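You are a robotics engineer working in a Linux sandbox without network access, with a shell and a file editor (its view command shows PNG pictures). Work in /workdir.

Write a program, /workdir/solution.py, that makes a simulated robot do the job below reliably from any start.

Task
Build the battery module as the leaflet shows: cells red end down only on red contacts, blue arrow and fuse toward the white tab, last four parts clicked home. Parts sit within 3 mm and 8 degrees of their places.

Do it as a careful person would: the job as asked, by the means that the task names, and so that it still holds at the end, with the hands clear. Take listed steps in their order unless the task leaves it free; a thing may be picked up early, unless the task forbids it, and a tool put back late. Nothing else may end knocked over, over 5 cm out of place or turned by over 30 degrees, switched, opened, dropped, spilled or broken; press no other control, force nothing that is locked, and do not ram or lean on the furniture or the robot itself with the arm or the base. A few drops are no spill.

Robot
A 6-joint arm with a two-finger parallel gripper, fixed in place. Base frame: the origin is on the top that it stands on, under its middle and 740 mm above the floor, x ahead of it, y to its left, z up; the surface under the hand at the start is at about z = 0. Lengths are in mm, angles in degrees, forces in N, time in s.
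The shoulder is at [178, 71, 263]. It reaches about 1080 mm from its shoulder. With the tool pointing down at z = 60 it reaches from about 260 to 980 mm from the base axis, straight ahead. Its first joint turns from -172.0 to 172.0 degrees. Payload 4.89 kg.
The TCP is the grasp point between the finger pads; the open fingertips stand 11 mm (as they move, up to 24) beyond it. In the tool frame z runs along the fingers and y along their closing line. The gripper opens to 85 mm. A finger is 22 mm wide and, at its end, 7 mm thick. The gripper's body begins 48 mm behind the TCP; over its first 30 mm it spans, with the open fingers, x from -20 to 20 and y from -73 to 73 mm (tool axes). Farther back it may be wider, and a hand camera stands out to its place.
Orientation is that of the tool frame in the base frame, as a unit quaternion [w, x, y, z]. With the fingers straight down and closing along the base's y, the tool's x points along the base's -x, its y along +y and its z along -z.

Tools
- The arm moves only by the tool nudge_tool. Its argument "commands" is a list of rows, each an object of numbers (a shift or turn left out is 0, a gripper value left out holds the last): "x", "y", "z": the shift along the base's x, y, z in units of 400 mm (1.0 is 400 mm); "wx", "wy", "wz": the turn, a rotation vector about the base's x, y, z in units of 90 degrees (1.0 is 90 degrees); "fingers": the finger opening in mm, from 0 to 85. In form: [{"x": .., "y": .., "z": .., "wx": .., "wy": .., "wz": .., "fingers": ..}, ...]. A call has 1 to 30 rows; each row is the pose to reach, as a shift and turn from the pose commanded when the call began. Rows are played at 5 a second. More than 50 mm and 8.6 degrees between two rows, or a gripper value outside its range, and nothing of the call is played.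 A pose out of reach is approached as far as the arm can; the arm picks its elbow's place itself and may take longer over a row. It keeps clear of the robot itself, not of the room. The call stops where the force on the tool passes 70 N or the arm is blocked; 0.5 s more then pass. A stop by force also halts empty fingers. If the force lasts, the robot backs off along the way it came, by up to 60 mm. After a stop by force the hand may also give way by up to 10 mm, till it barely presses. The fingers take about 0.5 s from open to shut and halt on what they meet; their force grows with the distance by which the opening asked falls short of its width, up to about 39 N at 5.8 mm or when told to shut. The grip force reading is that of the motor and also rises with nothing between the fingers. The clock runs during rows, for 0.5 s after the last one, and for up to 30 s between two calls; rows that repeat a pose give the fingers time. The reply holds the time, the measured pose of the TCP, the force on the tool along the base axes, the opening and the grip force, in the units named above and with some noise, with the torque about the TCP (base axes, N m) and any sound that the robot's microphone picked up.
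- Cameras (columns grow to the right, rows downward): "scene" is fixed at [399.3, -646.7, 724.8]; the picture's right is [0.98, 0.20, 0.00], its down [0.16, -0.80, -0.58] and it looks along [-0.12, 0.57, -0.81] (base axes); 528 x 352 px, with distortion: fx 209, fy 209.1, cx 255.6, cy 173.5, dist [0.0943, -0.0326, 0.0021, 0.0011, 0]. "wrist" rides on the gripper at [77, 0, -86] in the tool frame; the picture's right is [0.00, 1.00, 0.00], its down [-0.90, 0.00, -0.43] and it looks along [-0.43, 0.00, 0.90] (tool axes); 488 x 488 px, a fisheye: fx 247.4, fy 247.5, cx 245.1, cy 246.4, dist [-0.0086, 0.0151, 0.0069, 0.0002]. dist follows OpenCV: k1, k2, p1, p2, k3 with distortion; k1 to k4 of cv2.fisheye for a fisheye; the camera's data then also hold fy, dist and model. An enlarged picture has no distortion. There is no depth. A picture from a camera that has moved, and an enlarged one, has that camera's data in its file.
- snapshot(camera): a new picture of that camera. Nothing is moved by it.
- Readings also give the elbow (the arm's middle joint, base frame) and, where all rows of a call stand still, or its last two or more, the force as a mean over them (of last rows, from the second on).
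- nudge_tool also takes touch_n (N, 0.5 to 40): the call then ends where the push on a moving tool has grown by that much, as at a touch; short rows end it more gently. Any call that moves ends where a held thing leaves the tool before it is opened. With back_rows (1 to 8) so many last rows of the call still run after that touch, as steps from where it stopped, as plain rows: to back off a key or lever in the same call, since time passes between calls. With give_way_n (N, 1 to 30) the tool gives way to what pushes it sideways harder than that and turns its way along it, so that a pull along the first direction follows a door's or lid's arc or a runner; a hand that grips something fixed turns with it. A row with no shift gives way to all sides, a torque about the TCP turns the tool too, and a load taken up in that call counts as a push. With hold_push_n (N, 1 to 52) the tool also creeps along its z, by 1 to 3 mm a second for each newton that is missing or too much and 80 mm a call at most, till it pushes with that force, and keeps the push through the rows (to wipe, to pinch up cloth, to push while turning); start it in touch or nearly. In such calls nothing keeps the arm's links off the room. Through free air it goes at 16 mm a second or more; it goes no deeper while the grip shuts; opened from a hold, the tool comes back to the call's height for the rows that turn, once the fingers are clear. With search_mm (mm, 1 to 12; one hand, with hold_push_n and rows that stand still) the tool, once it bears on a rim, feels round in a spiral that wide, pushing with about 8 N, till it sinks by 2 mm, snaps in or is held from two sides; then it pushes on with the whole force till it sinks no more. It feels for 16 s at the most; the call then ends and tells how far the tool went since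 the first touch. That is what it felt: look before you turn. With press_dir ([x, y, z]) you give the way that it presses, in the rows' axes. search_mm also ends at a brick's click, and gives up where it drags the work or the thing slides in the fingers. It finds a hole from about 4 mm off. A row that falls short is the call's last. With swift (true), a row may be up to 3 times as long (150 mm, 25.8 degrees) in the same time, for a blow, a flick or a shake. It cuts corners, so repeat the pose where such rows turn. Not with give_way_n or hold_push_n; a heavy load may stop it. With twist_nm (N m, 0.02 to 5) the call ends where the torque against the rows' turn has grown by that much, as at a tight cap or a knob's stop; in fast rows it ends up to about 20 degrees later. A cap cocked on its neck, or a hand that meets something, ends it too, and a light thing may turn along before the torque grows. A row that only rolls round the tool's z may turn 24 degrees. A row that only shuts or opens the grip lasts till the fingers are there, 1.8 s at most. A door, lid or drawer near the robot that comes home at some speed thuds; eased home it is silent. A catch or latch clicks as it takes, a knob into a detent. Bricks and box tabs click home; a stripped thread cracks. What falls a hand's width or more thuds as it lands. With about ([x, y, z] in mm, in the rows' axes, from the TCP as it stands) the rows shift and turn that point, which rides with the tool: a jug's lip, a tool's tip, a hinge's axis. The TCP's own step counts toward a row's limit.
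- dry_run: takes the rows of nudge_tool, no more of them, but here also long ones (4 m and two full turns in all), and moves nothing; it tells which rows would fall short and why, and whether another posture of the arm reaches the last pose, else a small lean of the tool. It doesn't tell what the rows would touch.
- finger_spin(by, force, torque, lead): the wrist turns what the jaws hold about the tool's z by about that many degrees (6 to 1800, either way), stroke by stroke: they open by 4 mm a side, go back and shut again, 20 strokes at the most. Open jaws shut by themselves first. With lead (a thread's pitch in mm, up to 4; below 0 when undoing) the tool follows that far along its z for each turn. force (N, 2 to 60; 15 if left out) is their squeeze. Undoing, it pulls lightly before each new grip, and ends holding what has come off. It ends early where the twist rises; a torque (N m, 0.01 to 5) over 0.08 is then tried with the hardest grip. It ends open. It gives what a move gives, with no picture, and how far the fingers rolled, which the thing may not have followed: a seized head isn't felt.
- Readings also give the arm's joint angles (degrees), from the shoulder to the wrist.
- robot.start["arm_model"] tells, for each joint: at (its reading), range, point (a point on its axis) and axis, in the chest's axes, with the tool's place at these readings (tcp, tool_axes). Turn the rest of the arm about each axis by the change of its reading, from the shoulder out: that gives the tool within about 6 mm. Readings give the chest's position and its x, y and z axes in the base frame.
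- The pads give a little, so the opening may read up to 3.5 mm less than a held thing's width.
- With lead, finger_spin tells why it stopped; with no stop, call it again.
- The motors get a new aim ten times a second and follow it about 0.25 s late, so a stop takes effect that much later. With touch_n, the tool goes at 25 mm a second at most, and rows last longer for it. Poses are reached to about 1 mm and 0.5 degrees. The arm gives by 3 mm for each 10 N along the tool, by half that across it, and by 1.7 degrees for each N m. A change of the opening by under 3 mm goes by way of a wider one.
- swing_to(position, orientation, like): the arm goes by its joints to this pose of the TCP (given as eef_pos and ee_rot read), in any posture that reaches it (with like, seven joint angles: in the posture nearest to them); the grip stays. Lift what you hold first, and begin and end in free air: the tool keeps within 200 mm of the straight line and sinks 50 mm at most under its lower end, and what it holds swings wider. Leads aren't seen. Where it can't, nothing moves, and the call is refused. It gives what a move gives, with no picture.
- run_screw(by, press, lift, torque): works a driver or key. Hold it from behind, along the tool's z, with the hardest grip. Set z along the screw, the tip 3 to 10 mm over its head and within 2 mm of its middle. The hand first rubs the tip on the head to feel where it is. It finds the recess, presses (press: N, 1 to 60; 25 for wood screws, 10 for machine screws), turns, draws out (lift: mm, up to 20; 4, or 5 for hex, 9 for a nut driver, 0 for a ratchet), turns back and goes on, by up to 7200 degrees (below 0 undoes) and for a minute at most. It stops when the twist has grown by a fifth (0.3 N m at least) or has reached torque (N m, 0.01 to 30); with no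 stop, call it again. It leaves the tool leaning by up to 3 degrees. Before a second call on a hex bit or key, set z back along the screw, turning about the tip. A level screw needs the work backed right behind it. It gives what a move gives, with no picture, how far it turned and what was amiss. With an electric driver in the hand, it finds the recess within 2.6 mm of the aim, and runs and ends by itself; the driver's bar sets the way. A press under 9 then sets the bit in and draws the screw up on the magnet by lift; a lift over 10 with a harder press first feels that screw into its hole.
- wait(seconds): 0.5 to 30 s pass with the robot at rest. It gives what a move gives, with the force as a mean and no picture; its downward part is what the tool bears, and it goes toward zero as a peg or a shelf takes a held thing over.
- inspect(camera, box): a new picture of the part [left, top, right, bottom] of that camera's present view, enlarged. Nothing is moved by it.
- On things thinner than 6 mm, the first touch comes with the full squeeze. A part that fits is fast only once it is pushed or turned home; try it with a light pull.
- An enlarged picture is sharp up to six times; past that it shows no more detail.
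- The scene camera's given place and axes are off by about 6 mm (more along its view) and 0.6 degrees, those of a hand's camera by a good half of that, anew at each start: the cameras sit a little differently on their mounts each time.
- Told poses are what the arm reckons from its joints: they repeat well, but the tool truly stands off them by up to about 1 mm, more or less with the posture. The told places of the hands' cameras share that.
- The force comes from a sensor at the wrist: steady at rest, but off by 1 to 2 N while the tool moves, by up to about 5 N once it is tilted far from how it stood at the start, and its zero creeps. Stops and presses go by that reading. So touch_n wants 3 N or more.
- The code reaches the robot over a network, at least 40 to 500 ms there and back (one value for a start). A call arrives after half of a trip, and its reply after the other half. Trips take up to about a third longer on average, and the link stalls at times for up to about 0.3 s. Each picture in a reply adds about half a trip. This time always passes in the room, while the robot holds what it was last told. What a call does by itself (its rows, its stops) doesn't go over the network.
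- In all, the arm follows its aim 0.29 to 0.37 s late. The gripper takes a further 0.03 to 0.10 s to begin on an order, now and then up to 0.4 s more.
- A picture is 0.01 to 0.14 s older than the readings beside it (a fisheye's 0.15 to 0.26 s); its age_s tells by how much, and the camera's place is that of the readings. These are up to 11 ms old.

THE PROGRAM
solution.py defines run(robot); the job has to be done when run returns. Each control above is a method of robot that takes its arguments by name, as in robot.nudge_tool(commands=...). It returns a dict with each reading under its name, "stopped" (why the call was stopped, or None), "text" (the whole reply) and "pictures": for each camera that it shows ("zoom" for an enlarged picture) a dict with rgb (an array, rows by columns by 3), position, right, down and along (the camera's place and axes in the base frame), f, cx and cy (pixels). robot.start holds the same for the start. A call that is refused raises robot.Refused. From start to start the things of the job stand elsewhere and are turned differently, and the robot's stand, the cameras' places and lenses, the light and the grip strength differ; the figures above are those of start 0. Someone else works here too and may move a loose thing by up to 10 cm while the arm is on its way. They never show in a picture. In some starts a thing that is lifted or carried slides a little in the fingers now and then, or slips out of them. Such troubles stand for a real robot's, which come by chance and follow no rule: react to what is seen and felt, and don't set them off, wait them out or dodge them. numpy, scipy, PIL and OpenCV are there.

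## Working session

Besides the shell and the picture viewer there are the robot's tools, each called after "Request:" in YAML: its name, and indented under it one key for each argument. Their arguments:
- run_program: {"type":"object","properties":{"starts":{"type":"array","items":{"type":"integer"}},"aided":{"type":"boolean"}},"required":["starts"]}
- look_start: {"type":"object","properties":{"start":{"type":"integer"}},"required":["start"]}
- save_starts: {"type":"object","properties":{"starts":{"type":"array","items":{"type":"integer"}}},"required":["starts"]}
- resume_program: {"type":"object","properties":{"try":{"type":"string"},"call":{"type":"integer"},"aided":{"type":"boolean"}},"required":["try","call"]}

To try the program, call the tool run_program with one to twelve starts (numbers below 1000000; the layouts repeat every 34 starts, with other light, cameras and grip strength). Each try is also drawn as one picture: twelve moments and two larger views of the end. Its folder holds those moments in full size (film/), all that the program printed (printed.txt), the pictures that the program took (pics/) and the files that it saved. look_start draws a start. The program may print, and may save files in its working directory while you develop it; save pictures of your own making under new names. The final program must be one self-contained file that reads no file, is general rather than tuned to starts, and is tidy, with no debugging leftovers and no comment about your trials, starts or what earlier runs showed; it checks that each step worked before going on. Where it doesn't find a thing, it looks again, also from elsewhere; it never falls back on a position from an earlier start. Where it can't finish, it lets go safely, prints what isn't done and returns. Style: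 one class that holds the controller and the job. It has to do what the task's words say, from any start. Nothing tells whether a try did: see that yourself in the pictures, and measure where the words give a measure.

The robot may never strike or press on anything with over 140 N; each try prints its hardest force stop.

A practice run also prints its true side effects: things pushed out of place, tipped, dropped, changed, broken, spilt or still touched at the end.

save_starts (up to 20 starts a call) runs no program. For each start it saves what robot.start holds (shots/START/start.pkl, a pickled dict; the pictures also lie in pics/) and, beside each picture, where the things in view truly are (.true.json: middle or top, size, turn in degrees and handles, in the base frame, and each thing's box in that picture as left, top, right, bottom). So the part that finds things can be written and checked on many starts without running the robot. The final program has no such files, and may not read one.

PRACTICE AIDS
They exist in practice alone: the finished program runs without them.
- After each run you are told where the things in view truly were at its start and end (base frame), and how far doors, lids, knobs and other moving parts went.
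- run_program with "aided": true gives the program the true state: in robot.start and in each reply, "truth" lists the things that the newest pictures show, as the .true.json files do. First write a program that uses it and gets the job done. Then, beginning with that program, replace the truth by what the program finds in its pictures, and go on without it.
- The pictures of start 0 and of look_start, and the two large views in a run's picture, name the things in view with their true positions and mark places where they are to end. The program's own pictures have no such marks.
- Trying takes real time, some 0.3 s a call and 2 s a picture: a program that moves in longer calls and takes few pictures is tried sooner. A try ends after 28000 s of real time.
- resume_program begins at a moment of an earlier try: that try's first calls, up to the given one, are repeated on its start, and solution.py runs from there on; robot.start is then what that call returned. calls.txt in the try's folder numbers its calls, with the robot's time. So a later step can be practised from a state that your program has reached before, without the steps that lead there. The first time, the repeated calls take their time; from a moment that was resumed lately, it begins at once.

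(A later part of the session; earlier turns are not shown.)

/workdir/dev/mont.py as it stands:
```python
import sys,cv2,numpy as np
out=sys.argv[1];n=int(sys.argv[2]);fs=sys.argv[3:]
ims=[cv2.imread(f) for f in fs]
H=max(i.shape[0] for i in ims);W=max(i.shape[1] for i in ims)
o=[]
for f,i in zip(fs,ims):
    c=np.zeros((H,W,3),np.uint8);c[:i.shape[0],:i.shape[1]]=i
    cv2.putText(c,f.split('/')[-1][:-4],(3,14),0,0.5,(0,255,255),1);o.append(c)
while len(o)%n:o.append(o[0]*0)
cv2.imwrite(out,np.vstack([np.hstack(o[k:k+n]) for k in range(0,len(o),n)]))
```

```bash
cd /workdir; cat dev/p3_fit.py dev/p5_arm.py
```

```text
# ---------------------------------------------------------------- pictures

def camera_pose(picture):
    axes = np.column_stack([picture["right"], picture["down"], picture["along"]])
    pose = shift(*picture["position"])
    pose[:3, :3] = Rotation.from_matrix(axes).as_matrix()
    return pose


def make_view(picture, mount_error=np.eye(4)):
    return Record(rgb=np.asarray(picture["rgb"]), pose=camera_pose(picture) @ mount_error,
                  focal=np.array([picture["f"], picture.get("fy", picture["f"])]),
                  centre=np.array([picture["cx"], picture["cy"]]),
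                  dist=picture.get("dist"), fisheye=picture.get("model") == "fisheye", slopes={},
                  classes={}, screens=[])


def to_pixels(view, points):
    """Pixels of points given in the camera's own frame."""
    side, depth = points[..., :2], points[..., 2:]
    if view.fisheye:
        off = np.linalg.norm(side, axis=-1, keepdims=True)
        angle = np.arctan2(off, depth)
        flat = side / np.maximum(off, 1e-9) * angle * np.polyval([*view.dist[::-1], 1.0], angle ** 2)
    else:
        flat = side / np.maximum(depth, 1e-3)
        if view.dist is not None:
            square = np.sum(flat ** 2, axis=-1, keepdims=True)
            flat = flat * (1.0 + view.dist[0] * np.minimum(square, 2.0) + view.dist[1] * np.minimum(square, 2.0) ** 2)
    return flat * view.focal + view.centre


def project(view, points):
    return to_pixels(view, carry(inverse(view.pose), points))


def sample(image, pixels):
    """The image's values at the pixels; zero outside of it."""
    flat = np.clip(pixels, -9.0, 9999.0).reshape(-1, 2).astype(np.float32)
    grid = np.zeros((-(-len(flat) // 1000) * 1000, 2), np.float32)
    grid[:len(flat)] = flat
    values = cv2.remap(image, grid.reshape(-1, 1000, 2), None, cv2.INTER_LINEAR)
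    return values.reshape(len(grid), -1)[:len(flat)].reshape(pixels.shape[:-1] + image.shape[2:])


def within(view, pixels, margin=3):
    return np.all((pixels > margin) & (pixels < np.array(view.rgb.shape[1::-1]) - 1 - margin), axis=-1)


def slopes(view, blur):
    """The colour structure tensor (xx, xy, yy) of a picture, blurred by so many pixels."""
    blur = round(max(blur, 1.3) * 2) / 2
    if blur not in view.slopes:
        rgb = (view.rgb.astype(np.float32) / 255.0) ** 0.75
        colours = np.dstack([rgb.mean(axis=2), rgb[..., 0] - rgb[..., 1], rgb[..., 2] - rgb[..., 1]])
        colours = cv2.GaussianBlur(colours, (0, 0), blur) * float(2.5 * np.hypot(blur, 1.0) / 8.0)
        dx, dy = cv2.Sobel(colours, cv2.CV_32F, 1, 0), cv2.Sobel(colours, cv2.CV_32F, 0, 1)
        view.slopes[blur] = np.dstack([(dx * dx).sum(2), (dx * dy).sum(2), (dy * dy).sum(2)]).astype(np.float32)
    return view.slopes[blur]


def contrast(tensor, pixels, normals):
    """The size of the colour step across the given normals, less the step along them."""
    t = sample(tensor, pixels)
    x, y = normals[..., 0], normals[..., 1]
    return np.sqrt(np.maximum((t[..., 0] - t[..., 2]) * (x * x - y * y) + 4 * t[..., 1] * x * y, 0.0))


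# ---------------------------------------------------------------- fitting shapes to edges

def blocked(solid, points, eye):
    """Whether the convex solid lies between each point and the eye."""
    start, end = points @ solid.normals.T - solid.offsets + 0.15, solid.normals @ eye - solid.offsets + 0.15
    with np.errstate(divide="ignore", invalid="ignore"):
        cut = start / (start - end)
    enter = np.where(start > 0, np.where(end < 0, cut, np.inf), 0.0).max(axis=1)
    leave = np.where((start <= 0) & (end > 0), cut, 1.0).min(axis=1)
    return enter < leave


def hidden(points, eye, screens):
    """Whether one of the screens, each a pose and its solids, lies between each point and the eye."""
    covered = np.zeros(len(points), bool)
    for pose, solids in screens:
        back = inverse(pose)
        for solid in solids:
            covered |= blocked(solid, carry(back, points), carry(back, eye))
    return covered


def along_lines(starts, ends, spacing):
    counts = np.maximum(np.round(np.linalg.norm(ends - starts, axis=1) / spacing), 1).astype(int)
    line = np.repeat(np.arange(len(starts)), counts)
    share = np.concatenate([(np.arange(n) + 0.5) / n for n in counts])[:, None]
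    return starts[line] + share * (ends - starts)[line], unit(ends - starts)[line]


def visible_edges(shape, eye, screens=()):
    """Points and directions on the shape's edges that the eye sees, all in the shape's frame."""
    starts, ends = [], []
    for solid in shape.solids:
        if solid.drawn:
            facing = solid.normals @ eye > solid.offsets
            sides, top, bottom = facing[:-2], facing[-2], facing[-1]
            corners = sides != np.roll(sides, 1) if solid.round else sides | np.roll(sides, 1)
            for ring, shown in ((solid.upper, sides | top), (solid.lower, sides | bottom)):
                starts.append(ring[shown])
                ends.append(np.roll(ring, -1, axis=0)[shown])
            if solid.upper[0, 2] - solid.lower[0, 2] > 4:
                starts.append(solid.lower[corners])
                ends.append(solid.upper[corners])
    for mark in shape.marks:
        starts.append(mark)
        ends.append(np.roll(mark, -1, axis=0))
    points, directions = along_lines(np.vstack(starts), np.vstack(ends), shape.spacing)
    seen = ~hidden(points, eye, ((np.eye(4), shape.solids), *screens))
    return points[seen], directions[seen]


def outline(view, shape, pose, screens=()):
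    """The shape's edge points in a picture: in its frame, as pixels, their normals, and pixels per mm."""
    back = inverse(pose)
    points, directions = visible_edges(shape, carry(back, spot(view.pose)), [(back @ p, s) for p, s in screens])
    pixels = project(view, carry(pose, points))
    run = project(view, carry(pose, points + 0.1 * directions)) - pixels
    scale = view.focal[0] / np.linalg.norm(carry(pose, [0, 0, shape.height / 2]) - spot(view.pose))
    keep = within(view, pixels) & (np.linalg.norm(run, axis=1) > 0.02 * scale)
    return points[keep], pixels[keep], unit(run[keep])[:, ::-1] * [1, -1], scale


def nearest_edges(view, pixels, normals, reach, blur):
    """How far along each normal the best edge lies, in pixels, and how clear it is (0 to 1)."""
    steps = np.linspace(-reach, reach, 21)
    profile = contrast(slopes(view, blur), pixels[:, None] + steps[:, None] * normals[:, None], normals[:, None])
    inner = profile[:, 1:-1]
    peaks = (inner >= profile[:, :-2]) & (inner > profile[:, 2:])
    merit = peaks * inner / (inner + 0.08) * np.exp(-(steps[1:-1] / reach) ** 2)
    best, rows = merit.argmax(axis=1) + 1, np.arange(len(pixels))
    low, mid, high = (profile[rows, best + k] for k in (-1, 0, 1))
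    fine = np.clip(0.5 * (high - low) / np.maximum(2 * mid - low - high, 1e-6), -0.5, 0.5)
    return steps[best] + fine * (steps[1] - steps[0]), peaks[rows, best - 1] * mid ** 2 / (mid ** 2 + 0.04 ** 2)


def align(views, shape, arrange, spread, reaches, screens=(), start=0.0):
    """Least squares of the shape's edges over some numbers that are zero give or take spread.

    arrange(numbers) gives the shape's pose and the cameras' poses.  Returns the numbers and the
    share of the edge points that have an edge of the picture on them.
    """
    spread = np.asarray(spread, float)
    free, numbers, support = np.flatnonzero(spread), np.zeros(len(spread)) + start, 0.0
    for reach in reaches:
        pose, cameras = arrange(numbers)
        targets = []
        for view, camera in zip(views, cameras):
            moved = Record(**{**vars(view), "pose": camera})
            points, pixels, normals, scale = outline(moved, shape, pose, [*screens, *view.screens])
            if len(points) < 8:
                return numbers, 0.0
            offset, clear = nearest_edges(view, pixels, normals, max(reach * scale, 3.0), 0.15 * reach * scale)
            targets.append((view, points, pixels + offset[:, None] * normals, normals / scale, clear))

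        def misses(trial):
            pose, cameras = arrange(trial)
            return np.concatenate([np.sum((to_pixels(view, carry(inverse(camera) @ pose, points)) - goal) * normals, 1)
                                   for (view, points, goal, normals, _), camera in zip(targets, cameras)])

        clear = np.concatenate([target[4] for target in targets])
        miss = misses(numbers)
        jacobian = np.column_stack([(misses(numbers + 0.01 * np.eye(len(spread))[k]) - miss) / 0.01 for k in free])
        step, prior = np.zeros(len(free)), np.diag(spread[free] ** -2.0)
        for width in (0.6, 0.4, 0.25, 0.2):
            weight = clear / (1 + ((miss + jacobian @ step) / (width * reach)) ** 2) ** 2 / (0.25 + 0.25 * reach) ** 2
            weighted = jacobian.T * weight
            step = -np.linalg.solve(weighted @ jacobian + prior, weighted @ miss + prior @ numbers[free])
        numbers[free] += step
        support = float(np.mean(clear * (np.abs(miss + jacobian @ step) < 0.45)))
    return numbers, support


def fit(views, shape, guess, spread, frame=None, reaches=(3, 2, 1.2, 0.8, 0.8), screens=()):
    """The pose near the guess that suits the edges best, and its support.

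    spread says how far the shape may be shifted and turned along and about the frame's axes.
    """
    frame = shift(*spot(guess)) if frame is None else frame
    held = inverse(frame) @ guess
    cameras = [view.pose for view in views]

    def arrange(numbers):
        return frame @ shift(*numbers[:3]) @ turn(*numbers[3:]) @ held, cameras

    numbers, support = align(views, shape, arrange, spread, reaches, screens)
    return arrange(numbers)[0], support


def painted(view, shape, pose, shifts=0.0):
    """How well the shape's colours show where they belong, from 0 to 1."""
    shares, eye = [], carry(inverse(pose), spot(view.pose))
    for colour, points in shape.paint:
        points = points[~hidden(points, eye, [(np.eye(4), shape.solids)])]
        if len(points):
            shares.append(sample(colour_classes(view)[colour], project(view, carry(pose, points) + shifts)).mean(axis=-1))
    return np.mean(shares, axis=0) if shares else 1.0


def scan(views, shape, poses, span, step, screens=()):
    """The best of the poses, each tried on a level grid of shifts."""
    ticks = np.arange(-span, span + step / 2, step)
    shifts = np.array([(x, y, 0.0) for x in ticks for y in ticks])
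    best = (-1.0, poses[0])
    for pose in poses:
        score = np.zeros(len(shifts))
        for view in views:
            points, _, normals, scale = outline(view, shape, pose, [*screens, *view.screens])
            if len(points):
                pixels = project(view, carry(pose, points) + shifts[:, None])
                size = contrast(slopes(view, 0.6 * step * scale), pixels, normals)
                score += np.mean(size / (size + 0.1), axis=1) + 0.3 * painted(view, shape, pose, shifts[:, None])
        if score.max() > best[0]:
            best = (score.max(), shift(*shifts[score.argmax()]) @ pose)
    return best[1]



def calibrate(views, base):
    """The error of the hand camera's mount and the base's pose, from several close views of its contacts."""
    shape, spread = SHAPES["base"], np.array([4, 4, 4, 0.6, 0.6, 0.6, 9, 9, 5])
    centres, seen = np.array([[*at, CONTACT_Z] for at in POCKETS]), []
    for view in views:
        guesses = [base @ standing(0, 0, z, yaw) for z in (-6, 0, 6) for yaw in (-6, 0, 6)]
        pose, support = fit([view], shape, scan([view], shape, guesses, 21, 3), [5, 5, 6, 1, 1, 5], reaches=(4, 3, 2, 1, 1))
        if support > 0.5:
            seen.append((view, project(view, carry(pose, centres))))

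    def arrange(numbers):
        error = shift(*numbers[:3]) @ turn(*numbers[3:6])
        return base @ standing(*numbers[6:8], 0, numbers[8]), error

    def misses(numbers):
        pose, error = arrange(numbers)
        return np.concatenate([(to_pixels(view, carry(inverse(view.pose @ error) @ pose, centres)) - pixels).ravel()
                               for view, pixels in seen] + [numbers / spread])

    def in_views(numbers):
        pose, error = arrange(numbers)
        return pose, [view.pose @ error for view in views]

    numbers, support = align(views, shape, in_views, spread, (2, 1.2, 0.8, 0.8), start=least_squares(misses, 0 * spread).x)
    return *arrange(numbers), support

# ---------------------------------------------------------------- the arm and the hand, as balls

SHOULDER = np.array([60.0, 0.0, 263.0])
UPPER_ARM, FOREARM, WRIST_SIDE, WRIST_LINK, TOOL_LENGTH = 425.0, 392.0, 134.0, 100.0, 242.0
ROLL_LIMIT = 170.0
STAND = [block(-130, 152, -220, 146, 68, 100), disc(75, 100, 335, SHOULDER[:2]), disc(28, 100, 1200, (-82, -170))]
OPEN = 85.0


def tip_length(opening):
    """How far the fingertips stand beyond the TCP."""
    return float(np.interp(opening, [0, 14, 26, 40, 60, 85], [24.1, 24.4, 23.9, 22.6, 18.8, 10.7]))


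def finger_solids(opening):
    tip, inner = tip_length(opening), max(opening, 0.0) / 2
    parts = ((11.5, inner - 0.3, inner + 9, tip - 38, tip + 0.5), (14, inner + 3, inner + 32, tip - 60, tip - 24))
    return [block(-w, w, *sorted((side * y0, side * y1)), z0, z1) for w, y0, y1, z0, z1 in parts for side in (1, -1)] \
        + [block(-21, 21, -74, 74, -150, -47)]


def hand_balls(opening):
    """Rows of x, y, z, radius and the room that the ball should have, in the tool's frame."""
    tip, inner = tip_length(opening), opening / 2
    finger = [(x, inner + 3.6, tip - back, 3.6, 3) for x in (-7.6, 0, 7.6) for back in (3.6, 12, 20)]
    finger += [(x, inner + 8, tip - 30, 8, 4) for x in (-5, 5)]
    finger += [(0, inner + 18, tip - 46, 14, 5), (0, inner / 2 + 38, -64, 16, 8), (0, inner / 3 + 10, -58, 20, 8)]
    body = [(0, 0, z, 40, 12) for z in (-100, -130, -165, -200)]
    cameras = [(84, 0, -98, 23, 12), (55, 0, -110, 14, 12), (-52, 0, -90, 26, 12)]
    return np.array(finger + [(x, -y, z, r, room) for x, y, z, r, room in finger] + body + cameras, float)


def grip_of(frame, at, yaw, lean, spare):
    """The tool's pose for a pinch on a part that rests in frame."""
    slant = np.radians(abs(lean))
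    depth = min(at.depth, (at.point[2] - at.floor - 11.0 * np.sin(slant)) / np.cos(slant))
    return Record(pose=frame @ hand(*at.point, yaw, lean) @ shift(z=depth - tip_length(at.width)), at=at, lean=lean,
                  opening=at.width + spare, pivot=shift(z=tip_length(at.width) - depth))


def grips_of(kind, pose):
    frame = footing(kind, pose)
    return [grip_of(frame, at, yaw, lean, spare) for at in PINCHES.get((kind, rest_of(pose)), ())
            for yaw in at.yaws for lean in at.leans for spare in at.spares]


def posture(poses):
    """For a stack of tool poses: whether the arm reaches each, the last joint's angle and the links' balls."""
    ahead = poses[:, :3, 2]
    wrist = poses[:, :3, 3] - TOOL_LENGTH * ahead
    out = wrist - SHOULDER
    radius = np.hypot(out[:, 0], out[:, 1])
    swing = np.arctan2(out[:, 1], out[:, 0]) - np.arcsin(np.minimum(WRIST_SIDE / np.maximum(radius, 1.0), 1.0))
    side = np.column_stack([-np.sin(swing), np.cos(swing), np.zeros(len(poses))])
    link = unit(np.cross(ahead, side))
    bend = wrist - WRIST_LINK * link
    chord = bend - WRIST_SIDE * side - SHOULDER
    span = np.linalg.norm(chord, axis=1, keepdims=True)
    along = (UPPER_ARM ** 2 - FOREARM ** 2 + span ** 2) / (2 * span)
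    across = np.sqrt(np.maximum(UPPER_ARM ** 2 - along ** 2, 0.0))
    elbow = SHOULDER + along * unit(chord) + across * np.cross(unit(chord), side)
    facing = -poses[:, :3, 0]
    roll = np.degrees(np.arctan2(-np.sum(np.cross(facing, link) * ahead, axis=1), np.sum(facing * link, axis=1)))
    reached = (span[:, 0] > 170) & (span[:, 0] < UPPER_ARM + FOREARM - 8) & (radius > WRIST_SIDE + 60)
    centres = [wrist, wrist - 50 * link, bend, bend - 65 * side, bend - 130 * side]
    centres += [elbow + share * (SHOULDER + chord - elbow) for share in np.linspace(0, 0.85, 6)]
    radii = [52, 46, 52, 50, 56] + [60] + [46] * 5
    return reached & (np.abs(roll) < ROLL_LIMIT), roll, np.stack(centres, axis=1), np.array(radii, float)


def leaning(pose):
    """A tool pose as the rotation vector that leans it from straight down, and its yaw before that."""
    lean = unit(np.cross([0.0, 0.0, -1.0], pose[:3, 2])) * (180.0 - tilt(pose))
    return lean, bearing(-(turn(*-lean) @ pose)[:3, 0])


def straight(start, goal, step=45.0, step_turn=8.0):
    """The poses after start on the direct way to the goal."""
    move, twist = spot(goal) - spot(start), rotation_vector(goal @ inverse(start))
    count = max(1, int(np.ceil(max(np.linalg.norm(move) / step, np.linalg.norm(twist) / step_turn))))
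    poses = []
    for share in np.arange(1, count + 1) / count:
        poses.append(turn(*(twist * share)) @ start)
        poses[-1][:3, 3] = spot(start) + move * share
    return poses


def swing_round(start, goal, bulge):
    """The poses after start on a way round the first joint that keeps the last joint within its range."""
    ends = []
    for pose, roll in zip((start, goal), posture(np.array([start, goal]))[1]):
        out, (lean, yaw) = spot(pose) - SHOULDER, leaning(pose)
        azimuth = bearing(out)
        plain_yaw = azimuth - 15.0 - roll
        ends.append(np.array([np.hypot(out[0], out[1]), azimuth, pose[2, 3], plain_yaw + wrap(yaw - plain_yaw), *lean]))
    change = ends[1] - ends[0]
    length = np.linalg.norm([abs(change[0]) + 3 * bulge, np.radians(change[1]) * (max(ends[0][0], ends[1][0]) + bulge),
                             change[2]])
    count = max(1, int(np.ceil(max(length / 45.0, np.linalg.norm(change[3:]) / 7.5))))
    poses = []
    for share in np.arange(1, count + 1) / count:
        radius, azimuth, z, yaw, *lean = ends[0] + change * share
        place = SHOULDER[:2] + polar(radius + bulge * np.sin(np.pi * share), azimuth)
        poses.append(shift(*place, z) @ turn(*lean) @ hand(0, 0, 0, yaw))
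    return poses


def rows_between(start, poses):
    """The rows of nudge_tool for these poses, with the turn carried on past half a circle."""
    rows, before = [], np.zeros(3)
    for pose in poses:
        twist = rotation_vector(pose @ inverse(start))
        before = min(twist, twist - 360.0 * unit(twist), key=lambda option: np.linalg.norm(option - before))
        values = np.append((spot(pose) - spot(start)) / 400.0, before / 90.0)
        rows.append(dict(zip(("x", "y", "z", "wx", "wy", "wz"), map(float, values))))
    return rows



# ---------------------------------------------------------------- the job

def step_of(kind, on, at, entry, slack, rest=UP):
    """The part goes to at in the frame of the part named on.  It is guided from entry above that, and may stop slack short."""
    return Record(kind=kind, on=on, at=at, entry=entry, slack=slack, rest=rest)


STEPS = [step_of("cell", "base", (*POCKETS[k], CONTACT_Z), 24, 2.5) for k in (1, 3, 5)] \
    + [step_of("cell", "base", (*POCKETS[k], CONTACT_Z), 70, 2.5, DOWN) for k in (0, 2, 4)] \
    + [step_of("cell", "base", (*POCKETS[6], CONTACT_Z), 70, 2.5),
       step_of("bus plate", "base", (0, 0, CONTACT_Z + 57), 13, 2.5),
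       step_of("sleeve", "bus plate", (0, 0, 12), 47, 2.5),
       step_of("board", "bus plate", (0, 0, 38), 21, 2.5),
       step_of("cap", "bus plate", (0, 0, 41), 18, 6),
       step_of("fuse", "board", (25, 0, 5), 17, 7),
       step_of("case", "base", (0, 0, RIM_Z), 133, 7),
       step_of("lid", "case", (0, 0, 125), 16, 6)]
FURNITURE = ("leaflet", "rack", "rest", "fuse block")
LOOKOUTS = [(50, 240), (50, 0), (50, -240), (190, 130), (190, -130), (-70, 130), (-70, -130), (50, 430), (50, -430)]
HOVER, LIFT = 45.0, 18.0
```

```bash
cd /workdir; cat dev/p4_survey.py dev/env.py; ls runs/013_start0 | head -80; cat runs/013_start0/log.txt | tail -80
```

```text
# ---------------------------------------------------------------- finding things by their colours

TABLE_RGB = np.array([140.0, 175.0, 200.0], np.float32)
GRID = 3.0


def ramp(value, zero, one):
    return np.clip((value - zero) / (one - zero), 0.0, 1.0)


def table_colour(view):
    pixels = view.rgb.reshape(-1, 3).astype(np.float32)
    r, g, b = pixels.T
    bluish = (b > 1.15 * r) & (g > 1.05 * r) & (b < 1.9 * r) & (g > 60)
    return np.median(pixels[bluish], axis=0) if bluish.mean() > 0.01 else TABLE_RGB


def colour_classes(view):
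    """How well each pixel suits each named colour (0 to 1), judged against the table's blue."""
    if view.classes:
        return view.classes
    rgb = cv2.GaussianBlur(view.rgb.astype(np.float32), (0, 0), 0.7) / table_colour(view) * TABLE_RGB + 1.0
    share = rgb / TABLE_RGB
    plain = ((np.ptp(share, axis=2) < 0.12) & (np.abs(share[..., 1] - 1) < 0.35)).astype(np.float32)
    light = (cv2.blur(share[..., 1] * plain, (91, 91)) + 0.02) / (cv2.blur(plain, (91, 91)) + 0.02)
    r, g, b = np.moveaxis(rgb / light[..., None], 2, 0)
    warm, yellow = (r - g) / (r + 20), (g - b) / (r + 20)
    classes = {
        "table": ramp(r / b, 0.84, 0.77) * ramp(r / b, 0.48, 0.58) * ramp(g / b, 1.02, 0.95) * ramp(g, 70, 105),
        "red": ramp(warm, 0.08, 0.25) * ramp(yellow, 0.2, 0.1),
        "orange": ramp(warm, 0.08, 0.22) * ramp(yellow, 0.06, 0.16),
        "green": ramp((g - r) / (g + 10), 0.14, 0.26) * ramp((g - b) / (g + 10), -0.02, 0.08),
        "blue": ramp((b - g) / (b + 20), 0.18, 0.3) * ramp(b, 70, 110),
        "pale": ramp(r / b, 0.78, 0.9) * ramp(r / g, 1.25, 1.12) * ramp(g, 120, 160),
        "white": ramp(r / b, 0.78, 0.88) * ramp(r / g, 1.25, 1.12) * ramp(g, 175, 200),
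        "dark": ramp(np.maximum(np.maximum(r, g), b), 150, 105) * ramp(g / b, 1.3, 1.1),
        "black": ramp(np.maximum(np.maximum(r, g), b), 62, 38)}
    classes["cell"] = np.maximum(classes["red"], classes["green"])
    classes["light"] = 1 - classes["dark"]
    classes["open"] = np.maximum(classes["table"], 0.6 * classes["pale"])
    classes["bare"] = 1 - classes["green"]
    view.classes.update({name: values.astype(np.float32) for name, values in classes.items()})
    return view.classes


def silhouette(view, pose, solids, grow=2):
    """The pixels that the solids cover."""
    mask = np.zeros(view.rgb.shape[:2], np.uint8)
    for solid in solids:
        rims = np.stack([solid.lower, solid.upper])
        if not solid.round:
            rims = np.concatenate([rims + share * (np.roll(rims, 1, axis=1) - rims) for share in np.arange(8) / 8], axis=1)
        levels = np.linspace(rims[0], rims[1], 2 + int(solid.half[2] / 25))
        local = carry(inverse(view.pose) @ pose, levels)
        for slab in np.concatenate([local[:-1], local[1:]], axis=1):
            slab = slab[unit(slab)[:, 2] > (-0.2 if view.fisheye else 0.2)]
            if len(slab) > 2:
                cv2.fillConvexPoly(mask, cv2.convexHull(np.round(to_pixels(view, slab)).astype(np.int32)), 1)
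    return cv2.dilate(mask, np.ones((2 * grow + 1,) * 2, np.uint8)) > 0


def make_chart(views, frame, half):
    """A level grid round the frame's origin, on which the views' colours are laid at any height."""
    xs, ys = (np.arange(-(size // GRID), size // GRID + 1) * GRID for size in half)
    x, y = np.meshgrid(xs, ys, indexing="ij")
    layers = []
    for view in views:
        rows, columns = np.indices(view.rgb.shape[:2])
        clear = np.hypot(columns - view.centre[0], rows - view.centre[1]) < (1.08 if view.fisheye else 9) * view.focal[0]
        layers.append(Record(view=view, clear=clear.astype(np.float32), pixels={}))
        for pose, solids in view.screens:
            layers[-1].clear[silhouette(view, pose, solids, 3)] = 0
    return Record(layers=layers, frame=frame, points=carry(frame, np.dstack([x, y, 0 * x])), maps={})


def hide(chart, pose, solids):
    """Leaves out what the solids cover in the chart's pictures."""
    for layer in chart.layers:
        layer.clear[silhouette(layer.view, pose, solids)] = 0
    chart.maps.clear()


def chart_map(chart, colour, z):
    """The colour's mean over the views at that height, and how well each place is seen."""
    if (colour, z) not in chart.maps:
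        total = weights = 0.0
        for layer in chart.layers:
            if z not in layer.pixels:
                points = chart.points + [0, 0, z]
                steep = -unit(points - spot(layer.view.pose))[..., 2]
                layer.pixels[z] = project(layer.view, points).astype(np.float32), np.maximum(steep, 0) ** 4
            pixels, steep = layer.pixels[z]
            weight = steep * cv2.remap(layer.clear, pixels, None, cv2.INTER_LINEAR)
            total = total + weight * cv2.remap(colour_classes(layer.view)[colour], pixels, None, cv2.INTER_LINEAR)
            weights = weights + weight
        seen = ramp(weights, 0.0, 0.04)
        chart.maps[colour, z] = np.dstack([seen * total / (weights + 1e-6), seen]).astype(np.float32)
    return chart.maps[colour, z]


def patch(x0, x1, y0, y1):
    return np.array([(x, y) for x in np.arange(x0, x1 + 0.1, 1.5) for y in np.arange(y0, y1 + 0.1, 1.5)])


def ring(inner, outer, at=(0, 0)):
    points = patch(-outer, outer, -outer, outer)
    radius = np.linalg.norm(points, axis=1)
    return points[(radius >= inner) & (radius <= outer)] + at


def matches(chart, pattern, count, least=0.2):
    """The best places of a pattern of colours on the chart, as (score, pose), best first."""
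    best, yaws = np.zeros(chart.points.shape[:2]), np.zeros(chart.points.shape[:2])
    for yaw in pattern.yaws:
        score = 1.0
        for colour, z, points, enough in pattern.patches:
            cells = np.round(points @ turn(z=yaw)[:2, :2].T / GRID).astype(int)
            reach = np.abs(cells).max()
            kernel = np.zeros((2 * reach + 1,) * 2, np.float32)
            np.add.at(kernel, tuple((cells + reach).T), 1.0 / len(cells))
            mean = cv2.filter2D(chart_map(chart, colour, z), -1, kernel, borderType=cv2.BORDER_CONSTANT)
            value = mean[..., 0] / np.maximum(mean[..., 1], 0.5)
            score = score * (np.minimum(value / enough, 1.0) * 0.9 + 0.1 * value)
        yaws[score > best] = yaw
        best = np.maximum(best, score)
    best[np.linalg.norm(chart.points[..., :2] - SHOULDER[:2], axis=-1) < 170] = 0
    found = []
    while len(found) < count and best.max() > least:
        at = np.unravel_index(best.argmax(), best.shape)
        found.append((float(best[at]), standing(*chart.points[at][:2], 0, bearing(chart.frame[:3, 0]) + yaws[at])))
        best[np.linalg.norm(chart.points - chart.points[at], axis=-1) < pattern.spacing] = 0
    return found


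def frame_of(half_x, half_y, inner, outer):
    """A rectangular band from inner to outer beyond the given half sizes."""
    points = patch(-half_x - outer, half_x + outer, -half_y - outer, half_y + outer)
    return points[np.max(np.abs(points) - [half_x, half_y], axis=1) >= inner]


def pattern_of(kind, spacing, *patches, yaws=(0,), rest=UP):
    """patches are (colour, height, points, the share of them that is enough); rest is how the thing lies there."""
    return Record(kind=kind, spacing=spacing, patches=patches, yaws=yaws, rest=rest)


BASE_PATTERN = pattern_of(
    "fixture", 80, ("red", 16, np.vstack([ring(0, 8, at) for at in POCKETS[:6:2]]), 0.9),
    ("orange", 16, np.vstack([ring(0, 5, polar(52, a)) for a in (90, 180, 270)]), 0.8),
    ("white", 9, np.vstack([ring(0, 14, polar(72, a)) for a in (45, 135, 225, 315)]), 0.8), yaws=range(0, 360, 10))
PATTERNS = [
    pattern_of("case", 80, ("black", 130, ring(0, 36), 0.8), ("dark", 68, ring(0, 40), 0.95), ("dark", 9, ring(0, 40), 0.95),
               ("light", 130, ring(50, 58), 0.6), ("open", 0, ring(50, 70), 0.3)),
    pattern_of("leaflet", 200, ("pale", 0, patch(-16, -4, -204, 204), 0.95), ("table", 0, patch(4, 16, -204, 204), 0.95),
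               ("pale", 0, np.vstack([patch(-24, -4, *ends) for ends in ((-206, -186), (186, 206))]), 0.8),
               ("table", 0, np.vstack([patch(-16, 0, *ends) for ends in ((-240, -220), (220, 240))]), 0.7),
               yaws=range(-30, 31, 2)),
    pattern_of("cell", 24, ("red", 68, ring(6, 11), 0.8), ("cell", 45, ring(6, 10), 0.8), ("cell", 16, ring(6, 10), 0.6)),
    pattern_of("cell", 24, ("green", 16, patch(-29, 13, -9, 9), 0.85), ("red", 16, patch(21, 30, -9, 9), 0.7),
               ("bare", 16, np.vstack([patch(-29, 13, *ends) for ends in ((-22, -17), (17, 22))]), 0.9),
               yaws=range(0, 360, 15), rest=SIDE),
    pattern_of("board", 70, ("green", 9, ring(0, 36), 0.55), ("green", 9, ring(28, 36), 0.6), ("bare", 9, ring(46, 54), 0.9)),
    pattern_of("cell", 24, ("green", 68, ring(6, 11), 0.8), ("green", 45, ring(6, 10), 0.8), ("cell", 9, ring(6, 10), 0.6),
               ("bare", 68, ring(18, 22), 0.7), rest=DOWN),
    pattern_of("fuse", 24, ("orange", 9, ring(0, 10), 0.8), rest=SIDE),
    pattern_of("cap", 24, ("blue", 16, ring(0, 10), 0.8), ("open", 9, ring(22, 30), 0.6)),
    pattern_of("bus plate", 70, ("white", 9, ring(14, 37), 0.85), ("table", 9, ring(46, 54), 0.8)),
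    pattern_of("lid", 80, ("dark", 9, ring(0, 39), 0.95), ("open", 9, ring(49, 58), 0.85)),
    pattern_of("rack", 100, ("pale", 9, frame_of(105, 55, -12, -3), 0.85), ("table", 0, frame_of(105, 55, 5, 14), 0.9),
               yaws=range(0, 180, 6)),
    pattern_of("fuse block", 40, ("white", 9, frame_of(25, 20, -12, -3), 0.85), ("table", 0, frame_of(25, 20, 6, 12), 0.85),
               yaws=range(0, 180, 15)),
    pattern_of("rest", 40, ("dark", 9, np.vstack([patch(x - 1.5, x + 1.5, -27, 27) for x in (-20, 20)]), 0.85),
               ("table", 0, np.vstack([patch(-9, 9, *ends) for ends in ((-27, -12), (12, 27))]), 0.8), yaws=range(0, 180, 15)),
    pattern_of("sleeve", 30, ("dark", 24, ring(0, 5), 0.6), ("light", 24, ring(12, 15), 0.8),
               ("pale", 24, ring(11, 14), 0.25), ("table", 9, ring(24, 32), 0.8)),
]


def thing_at(kind, pose, **more):
    return Record(kind=kind, pose=pose, solids=SHAPES[kind].solids, **more)


def find_things(chart, wanted, least=0.6):
    """Up to so many things of each kind.  Each one that is found is hidden from the search for the next."""
    things = []
    for pattern in PATTERNS:
        count = wanted.get(pattern.kind, 0) - sum(thing.kind == pattern.kind for thing in things)
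        if pattern.kind == "bus plate":
            hide(chart, chart.frame, SHAPES["fixture"].solids)
        for score, place in matches(chart, pattern, count, least) if count > 0 else ():
            things.append(thing_at(pattern.kind, place @ resting(pattern.kind, pattern.rest), pattern=pattern, score=score))
            hide(chart, things[-1].pose, things[-1].solids)
    return things
import json,pickle,glob,sys,time
for _f in ('p1_geo','p2_shapes','p3_fit','p4_survey','p5_arm'): exec(open(f'/workdir/dev/{_f}.py').read())
np.set_printoptions(precision=2,suppress=True,linewidth=160)
def loadpic(f):
    f=f[:-4] if f.endswith('.png') else f
    p=json.load(open(f+'.json'));p['rgb']=cv2.imread(f+'.png')[:,:,::-1].copy();return p
def draw(view,shape,pose,screens=(),img=None,col=(255,255,0)):
    a=view.rgb.copy() if img is None else img
    _,px,_,_=outline(view,shape,pose,[*screens,*view.screens])
    for u in px: cv2.circle(a,(int(round(u[0]*16)),int(round(u[1]*16))),12,col,-1,cv2.LINE_AA,4)
    return a
def sheet(ims,n,out='/workdir/dev/m.png',scale=1):
    H=max(i.shape[0] for i in ims);W=max(i.shape[1] for i in ims);o=[]
    for i in ims:
        c=np.zeros((H,W,3),np.uint8);c[:i.shape[0],:i.shape[1]]=i;o.append(c)
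    while len(o)%n:o.append(o[0]*0)
    a=np.vstack([np.hstack(o[k:k+n]) for k in range(0,len(o),n)])
    if scale!=1:a=cv2.resize(a,None,fx=scale,fy=scale,interpolation=cv2.INTER_AREA)
    cv2.imwrite(out,a[:,:,::-1])
def rectify(view,pose,half,ppm=5):
    t=np.arange(-half*ppm,half*ppm+1)/ppm;X,Y=np.meshgrid(t,-t)
    return sample(view.rgb,project(view,carry(pose,np.dstack([X,Y,0*X]))))
def grid(a,half,ppm,step=10):
    a=a.copy()
    for k in range(-int(half//step)*step,int(half)+1,step):
        q=int(round((k+half)*ppm));a[q,::4]=(255,255,0) if k else (255,0,255);a[::4,q]=(255,255,0) if k else (255,0,255)
    return a
def loadd(f):
    d=pickle.load(open(f,'rb'));d['views']=[Record(**w,slopes={},classes={}) for w in d['views']];return d
def sharp(V,sh,p,screens=()):
    t=[]
    for v in V:
        _,px,n,sc=outline(v,sh,p,[*screens,*v.screens]);c=contrast(slopes(v,0.2*sc),px,n);t.append(np.mean(c/(c+0.1)))
    return np.mean(t)
def tune(sets,make,P,spread=[2,2,0,0,0,3],steps=(0.4,0.4,0.2,0.2,0.1,0.1)):
    for step in steps:
        for d in sets: d['pose']=fit(d['views'],make(**P),d['pose'],spread,reaches=(1.2,0.8),screens=d['screens'])[0]
        for k in P:
            sc=[np.mean([sharp(d['views'],make(**{**P,k:P[k]+j*step}),d['pose'],d['screens']) for d in sets]) for j in(-2,-1,0,1,2)];P[k]=round(P[k]+(np.argmax(sc)-2)*step,2)
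    print({k:float(v) for k,v in P.items()},[round(fit(d['views'],make(**P),d['pose'],spread,screens=d['screens'])[1],2) for d in sets])
calls.txt
d001.jpg
d001.pkl
d002.jpg
d002.pkl
d003.jpg
d003.pkl
d004.jpg
d004.pkl
d005.jpg
d005.pkl
d006.jpg
d006.pkl
d007.jpg
d007.pkl
d008.jpg
d008.pkl
d009.jpg
d009.pkl
d010.jpg
d010.pkl
d011.jpg
d011.pkl
d012.jpg
d012.pkl
d013.jpg
d013.pkl
d014.jpg
d014.pkl
d015.jpg
d015.pkl
d016.jpg
d016.pkl
d017.jpg
d017.pkl
d018.jpg
d018.pkl
d019.jpg
d019.pkl
d020.jpg
d020.pkl
d021.jpg
d021.pkl
d022.jpg
d022.pkl
d023.jpg
d023.pkl
d024.jpg
d024.pkl
d025.jpg
d025.pkl
d026.jpg
d026.pkl
d027.jpg
d027.pkl
d028.jpg
d028.pkl
d029.jpg
d029.pkl
d030.jpg
d030.pkl
d031.jpg
d031.pkl
d032.jpg
d032.pkl
d033.jpg
d033.pkl
d034.jpg
d034.pkl
d035.jpg
d035.pkl
d036.jpg
d036.pkl
d037.jpg
d037.pkl
d038.jpg
d038.pkl
d039.jpg
d039.pkl
d040.jpg
DBG felt [0 0] [ 0.2 -0.3 12.4] [ 0.2 -0.1 -0.5] None False
DBG 46 t460 built cell 0.83 [ 449.1 -258.7   48.5] tilt 0.3 [-0.   0.2  0.1] [-0.3 -0.2  0. ]
DBG 47 t463 locate bus plate 0.90 [287.2 -92.9  25.8] tilt 0.0 [0.9]
DBG grip bus plate lean -15 room 1.81 suits False open 22
DBG 48 t465 locate bus plate 0.88 [287.3 -92.9  25.8] tilt 0.0 [0.88]
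DBG squeeze gap 8.0 F [ 0.  -0.9  1.6] off [0.1 0.1 0.3]
DBG 49 t477 in hand bus plate 0.81 [ 479.6 -108.1   70.2] tilt 0.4 [0.  0.4 0.5] [-0.1  0.4  0.1]
DBG 50 t488 locate bus plate 0.85 [ 479.1 -109.6   25.8] tilt 0.0 [0.85]
DBG grip bus plate lean 0 room 3.0 suits True open 22
DBG 51 t490 locate bus plate 0.85 [ 479.1 -109.5   25.8] tilt 0.0 [0.85]
DBG squeeze gap 8.0 F [ 0.2  0.1 -0.1] off [ 0.3  0.  -0.5]
DBG 52 t504 in hand bus plate 0.79 [ 447.2 -258.8  123.1] tilt 0.6 [-1.3 -0.6  0.9] [0.2 0.5 0. ]
DBG over [ 0.  -0.3  0.1] [ 0.   0.2 -0.4]
DBG felt [0 0] [ 0.4  0.8 -1.2] [-0.8  0.3  4.8] None False
DBG 53 t513 built bus plate 0.86 [ 449.8 -258.4   97.5] tilt 0.2 [ 0.5  0.8 -1.2] [ 0.2 -0.   0.2]
DBG 54 t516 locate sleeve 0.71 [ 378.2 -117.7   13. ] tilt 0.0 [0.71]
DBG grip sleeve lean 0 room 3.0 suits True open 46
DBG 55 t519 locate sleeve 0.68 [ 378.2 -117.8   13. ] tilt 0.0 [0.68]
DBG squeeze gap 31.6 F [-0.3 -0.2 -0.1] off [0.3 0.5 0.4]
DBG 56 t530 in hand sleeve 0.59 [ 449.1 -258.7  155.2] tilt 1.0 [ 0.1 -0.4  0.5] [ 0.1  1.1 -0. ]
DBG over [-0.4  0.9  0.9] [-0.5 -0.5 -0.4]
DBG felt [0 0] [ 0.5 -0.7  1. ] [-0.4  0.1  0.8] stopped in row 17: the force on the tool changed by as much as was asked; the commanded pose now lies on the row's line, as far along as the tool got False
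DBG 57 t541 built sleeve 0.84 [ 450.2 -258.6   97.3] tilt 0.2 [ 0.4 -0.2  0.6] [0.1 0.1 0.2]
DBG 58 t543 locate board 0.71 [ 303. -392.   10.] tilt 0.0 [0.71]
DBG grip board lean 0 room 3.0 suits True open 23
DBG 59 t550 locate board 0.64 [ 302.7 -391.8    9. ] tilt 0.3 [0.62]
DBG squeeze gap 13.2 F [ 0.  -0.3  0.5] off [0.7 0.2 0.2]
DBG 60 t562 in hand board 0.62 [ 450.3 -257.5  145.3] tilt 0.6 [-0.3  0.8  6.9] [-0.1 -0.  -0.4]
DBG over [-0.5 -0.5  0. ] [ 0.   0.  -0.5]
DBG felt [0 0] [0.5 0.  0.6] [-0.8 -0.1  0.6] stopped in row 10: the force on the tool changed by as much as was asked; the commanded pose now lies on the row's line, as far along as the tool got False
DBG 61 t572 built board 0.73 [ 450.2 -258.6  119.7] tilt 0.1 [ 0.5 -0.2 -0.1] [-0.1 -0.   0.2]
DBG 62 t575 locate cap 0.92 [ 119.  -270.1    9. ] tilt 0.0 [0.92]
DBG grip cap lean -15 room 2.23 suits False open 39
DBG 63 t578 locate cap 0.89 [ 119.2 -270.2    9. ] tilt 0.0 [0.89]
DBG squeeze gap 24.8 F [-0.2 -0.4  1.1] off [-0.  -0.2  0.4]
DBG 64 t592 in hand cap 0.35 [ 479.6 -108.7   54.1] tilt 0.1 [-0.6  0.5  0.5] [-0.   0.3 -0. ]
DBG 65 t603 locate cap 0.91 [ 479.6 -108.5    9. ] tilt 0.0 [0.91]
DBG grip cap lean 0 room 3.0 suits True open 39
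DBG 66 t606 locate cap 0.91 [ 479.5 -108.4    9. ] tilt 0.0 [0.91]
DBG squeeze gap 24.8 F [-0.5  0.1  0.2] off [0.5 0.3 0.5]
DBG 67 t617 in hand cap 0.83 [ 450.9 -258.7  149.8] tilt 0.8 [-1.3  0.9  2.3] [-0.  -0.9  0. ]
DBG over [ 0.8  0.8 -0.4] [ 0.4  0.5 -0.5]
DBG felt [0 0] [ 0.  -0.4  7.1] [-0.4 -0.1  0.5] stopped in row 7: the force on the tool changed by as much as was asked; the commanded pose now lies on the row's line, as far along as the tool got False
DBG felt [1.2 0. ] [ 0.9 -0.2  7.3] [-0.5 -0.5  1.3] stopped in row 5: the force on the tool changed by as much as was asked; the commanded pose now lies on the row's line, as far along as the tool got False
DBG felt [0.  1.2] [0.3 1.7 3.6] [-0.2  0.2  0.5] stopped in row 7: the force on the tool changed by as much as was asked; the commanded pose now lies on the row's line, as far along as the tool got False
DBG pressed [ 1.  -1.  -0.6] [-0.8  0.4  5.1] 0.0, 1.0]] stopped in row 16: the force on the tool changed by as much as was asked; the commanded pose now lies on the row's line, as far along as the tool got
DBG 68 t636 built cap 0.95 [ 448.9 -260.8  122.4] tilt 0.7 [-0.8 -2.3  0.7] [ 0.3 -0.5  0.2]
DBG 69 t639 locate fuse 0.75 [ 273.2 -218.2    1.6] tilt 89.4 [0.69]
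DBG grip fuse lean -45 room 2.08 suits True open 43
DBG 70 t644 locate fuse 0.75 [ 272.3 -217.9    4.5] tilt 90.0 [0.75]
DBG squeeze gap 42.8 F [ 1.1  0.6 -1.1] off [-0.6  0.8  0.9]
fuse: the fingers missed the fuse
DBG stock [] missing {}
DBG 71 t672 locate fuse 0.85 [ 251.7 -213.5    0. ] tilt 92.0 [0.77]
DBG grip fuse lean 40 room 1.22 suits True open 43
DBG 72 t675 locate fuse 0.77 [ 252.6 -212.3    3.7] tilt 90.0 [0.63]
DBG squeeze gap 28.8 F [ 0.2  0.9 -0.4] off [0.1 0.  0.1]
DBG 73 t689 in hand fuse 0.85 [ 449.7 -234.9  159.2] tilt 3.3 [-1.8  0.1 -0.7] [ 0.  -3.6 -0. ]
DBG over [0.2 0.9 0.6] [-0.2 -0.5  1.7]
DBG felt [0 0] [0.6 0.1 5.5] [-0.3 -0.3  3.7] stopped in row 7: the force on the tool changed by as much as was asked; the commanded pose now lies on the row's line, as far along as the tool got False
DBG pressed [  0.9  -0.6 -12.8] [-2.3  4.8 27.3] w a turn about the tool's z of: [130.0, -210.0] chest position: [-0.1, 0.2, 262.9] chest axes: [[1.0, 0.0, 0.0004], [0.0, 1.0, -0.0002], [-0.0004, 0.0002, 1.0]]
DBG 74 t710 built fuse 0.25 [ 449.5 -233.1  128.7] tilt 0.7 [-0.4  0.4 -2.5] [-0.5 -0.5 -0.5]
DBG 75 t713 locate case 0.62 [ 583.9 -446.9   68. ] tilt 0.0 [0.62]
DBG grip case lean 0 room 3.0 suits True open 17
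DBG 76 t716 locate case 0.56 [ 583.9 -446.9   68. ] tilt 0.0 [0.56]
DBG squeeze gap 3.2 F [-0.2  0.2  0.5] off [ 0.2  0.5 -0.1]
DBG 77 t727 in hand case 0.64 [ 448.4 -259.   232.9] tilt 0.7 [ 0.8 -2.   1.9] [ 0.7  0.  -0. ]
DBG over [0.3 0.5 0. ] [-0.2 -0.2 -1.1]
DBG felt [0 0] [ 0.3 -0.3  0.7] [ 1.  -0.5  1. ] stopped in row 9: the force on the tool changed by as much as was asked; the commanded pose now lies on the row's line, as far along as the tool got False
DBG pressed [ 0.1 -1.  -8.7] [-5.8  4.1 38.1] w a turn about the tool's z of: [140.0, -210.0] chest position: [-0.1, 0.2, 262.9] chest axes: [[1.0, 0.0, 0.0005], [0.0, 1.0, -0.0003], [-0.0005, 0.0003, 1.0]]
DBG 78 t748 built case 0.77 [ 449.  -258.1   92. ] tilt 0.2 [-0.5  1.   2. ] [0.  0.2 0.2]
DBG 79 t752 locate lid 0.83 [ 167.3 -377.9    7. ] tilt 0.0 [0.83]
DBG grip lid lean 0 room 2.09 suits True open 19
DBG 80 t755 locate lid 0.82 [ 167.2 -377.8    7. ] tilt 0.0 [0.82]
DBG squeeze gap 6.0 F [ 0.2 -0.2  0. ] off [ 0.3  0.1 -0.7]
DBG 81 t767 in hand lid 0.77 [ 449.  -258.4  183.2] tilt 0.4 [-0.1 -0.2  0.8] [ 0.   0.1 -0.4]
DBG over [-0.3 -0.3 -0.4] [ 0.   0.3 -0.1]
DBG felt [0 0] [0.6 0.  5.6] [-0.5  0.3  1.3] stopped in row 8: the force on the tool changed by as much as was asked; the commanded pose now lies on the row's line, as far along as the tool got False
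DBG pressed [ 0.5 -0.8 -1.4] [-0.8 -0.9  1.8]  snap, pop stopped in row 16: the force on the tool changed by as much as was asked; the commanded pose now lies on the row's line, as far along as the tool got
DBG 82 t780 built lid 0.49 [ 449.5 -259.   156.3] tilt 1.4 [ 0.3 -0.7  0.3] [ 1.4  0.1 -0.7]
```

```bash
cd /workdir; ls runs/013_start0 | tail -8; tail -110 runs/013_start0/calls.txt | cut -c1-150; cat runs/013_start0/printed.txt; ls runs/013_start0/film; ls runs/013_start0/pics | tail -5
```

```text
d082.jpg
d082.pkl
film
film.png
log.txt
pics
printed.txt
solution.py
424 616.7 s nudge_tool
425 616.8 s inspect
426 618.3 s nudge_tool
427 620.3 s nudge_tool
428 621.6 s nudge_tool
429 623.3 s nudge_tool
430 624.6 s nudge_tool
431 626.6 s nudge_tool
432 630.4 s nudge_tool
433 631.7 s nudge_tool
434 633.3 s nudge_tool
435 634.8 s nudge_tool
436 634.9 s dry_run
437 636.2 s nudge_tool
438 636.3 s inspect
439 636.8 s dry_run
440 638.9 s nudge_tool
441 639.0 s snapshot
442 639.3 s inspect
443 640.3 s dry_run
444 643.7 s nudge_tool
445 643.8 s inspect
446 645.6 s nudge_tool
447 648.8 s nudge_tool
448 650.5 s nudge_tool
449 652.0 s nudge_tool
450 654.3 s nudge_tool
451 654.4 s dry_run
452 659.4 s nudge_tool
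453 659.5 s snapshot
454 659.6 s dry_run
455 662.2 s nudge_tool
456 662.3 s snapshot
457 662.5 s dry_run
458 664.8 s nudge_tool
459 664.9 s snapshot
460 668.1 s dry_run
461 671.7 s nudge_tool
462 671.8 s snapshot
463 671.9 s inspect
464 672.7 s dry_run
465 675.3 s nudge_tool
466 675.4 s inspect
467 677.3 s nudge_tool
468 680.5 s nudge_tool
469 682.0 s nudge_tool
470 683.9 s nudge_tool
471 684.1 s dry_run
472 689.1 s nudge_tool
473 689.2 s inspect
474 690.7 s nudge_tool
475 692.7 s nudge_tool
476 694.3 s nudge_tool
477 695.8 s nudge_tool
478 695.9 s dry_run
479 698.6 s nudge_tool
480 701.2 s nudge_tool
481 705.9 s nudge_tool
482 707.3 s nudge_tool
483 708.8 s nudge_tool
484 708.9 s dry_run
485 710.2 s nudge_tool
486 710.3 s inspect
487 710.7 s dry_run
488 713.0 s nudge_tool
489 713.2 s snapshot
490 713.3 s inspect
491 714.2 s dry_run
492 715.7 s nudge_tool
493 715.8 s inspect
494 717.2 s nudge_tool
495 720.6 s nudge_tool
496 722.1 s nudge_tool
497 723.8 s nudge_tool
498 724.0 s dry_run
499 726.7 s nudge_tool
500 726.8 s inspect
501 728.2 s nudge_tool
502 735.0 s nudge_tool
503 737.5 s nudge_tool
504 742.2 s nudge_tool
505 743.6 s nudge_tool
506 745.4 s nudge_tool
507 746.9 s nudge_tool
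508 747.0 s dry_run
509 748.5 s nudge_tool
510 748.7 s inspect
511 749.1 s dry_run
512 752.0 s nudge_tool
513 752.1 s snapshot
514 752.4 s inspect
515 752.7 s dry_run
516 754.9 s nudge_tool
517 754.9 s inspect
518 756.4 s nudge_tool
519 759.8 s nudge_tool
520 761.3 s nudge_tool
521 763.2 s nudge_tool
522 763.4 s dry_run
523 766.9 s nudge_tool
524 767.0 s inspect
525 768.5 s nudge_tool
526 770.7 s nudge_tool
527 774.5 s nudge_tool
528 775.9 s nudge_tool
529 777.4 s nudge_tool
530 778.9 s nudge_tool
531 779.0 s dry_run
532 780.4 s nudge_tool
533 780.5 s inspect
cell: there is no clear way
fuse: the fingers missed the fuse
00_0s.png
01_44s.png
02_68s.png
03_107s.png
04_135s.png
05_192s.png
06_241s.png
07_336s.png
08_417s.png
09_570s.png
10_668s.png
11_781s.png
568_zoom.png
575_zoom.json
575_zoom.png
584_zoom.json
584_zoom.png
```

View /workdir/start0/pics/000_scene.png

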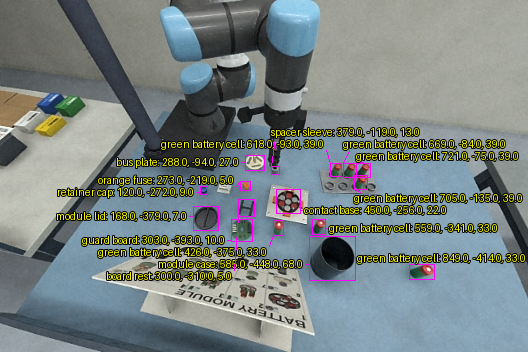

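```bash
cd /workdir; python3 dev/mont.py dev/m.png 4 runs/013_start0/d0{60,61,67,68,69,70,71,73,74,78,81,82}.jpg && echo ok
```

```text
ok
```

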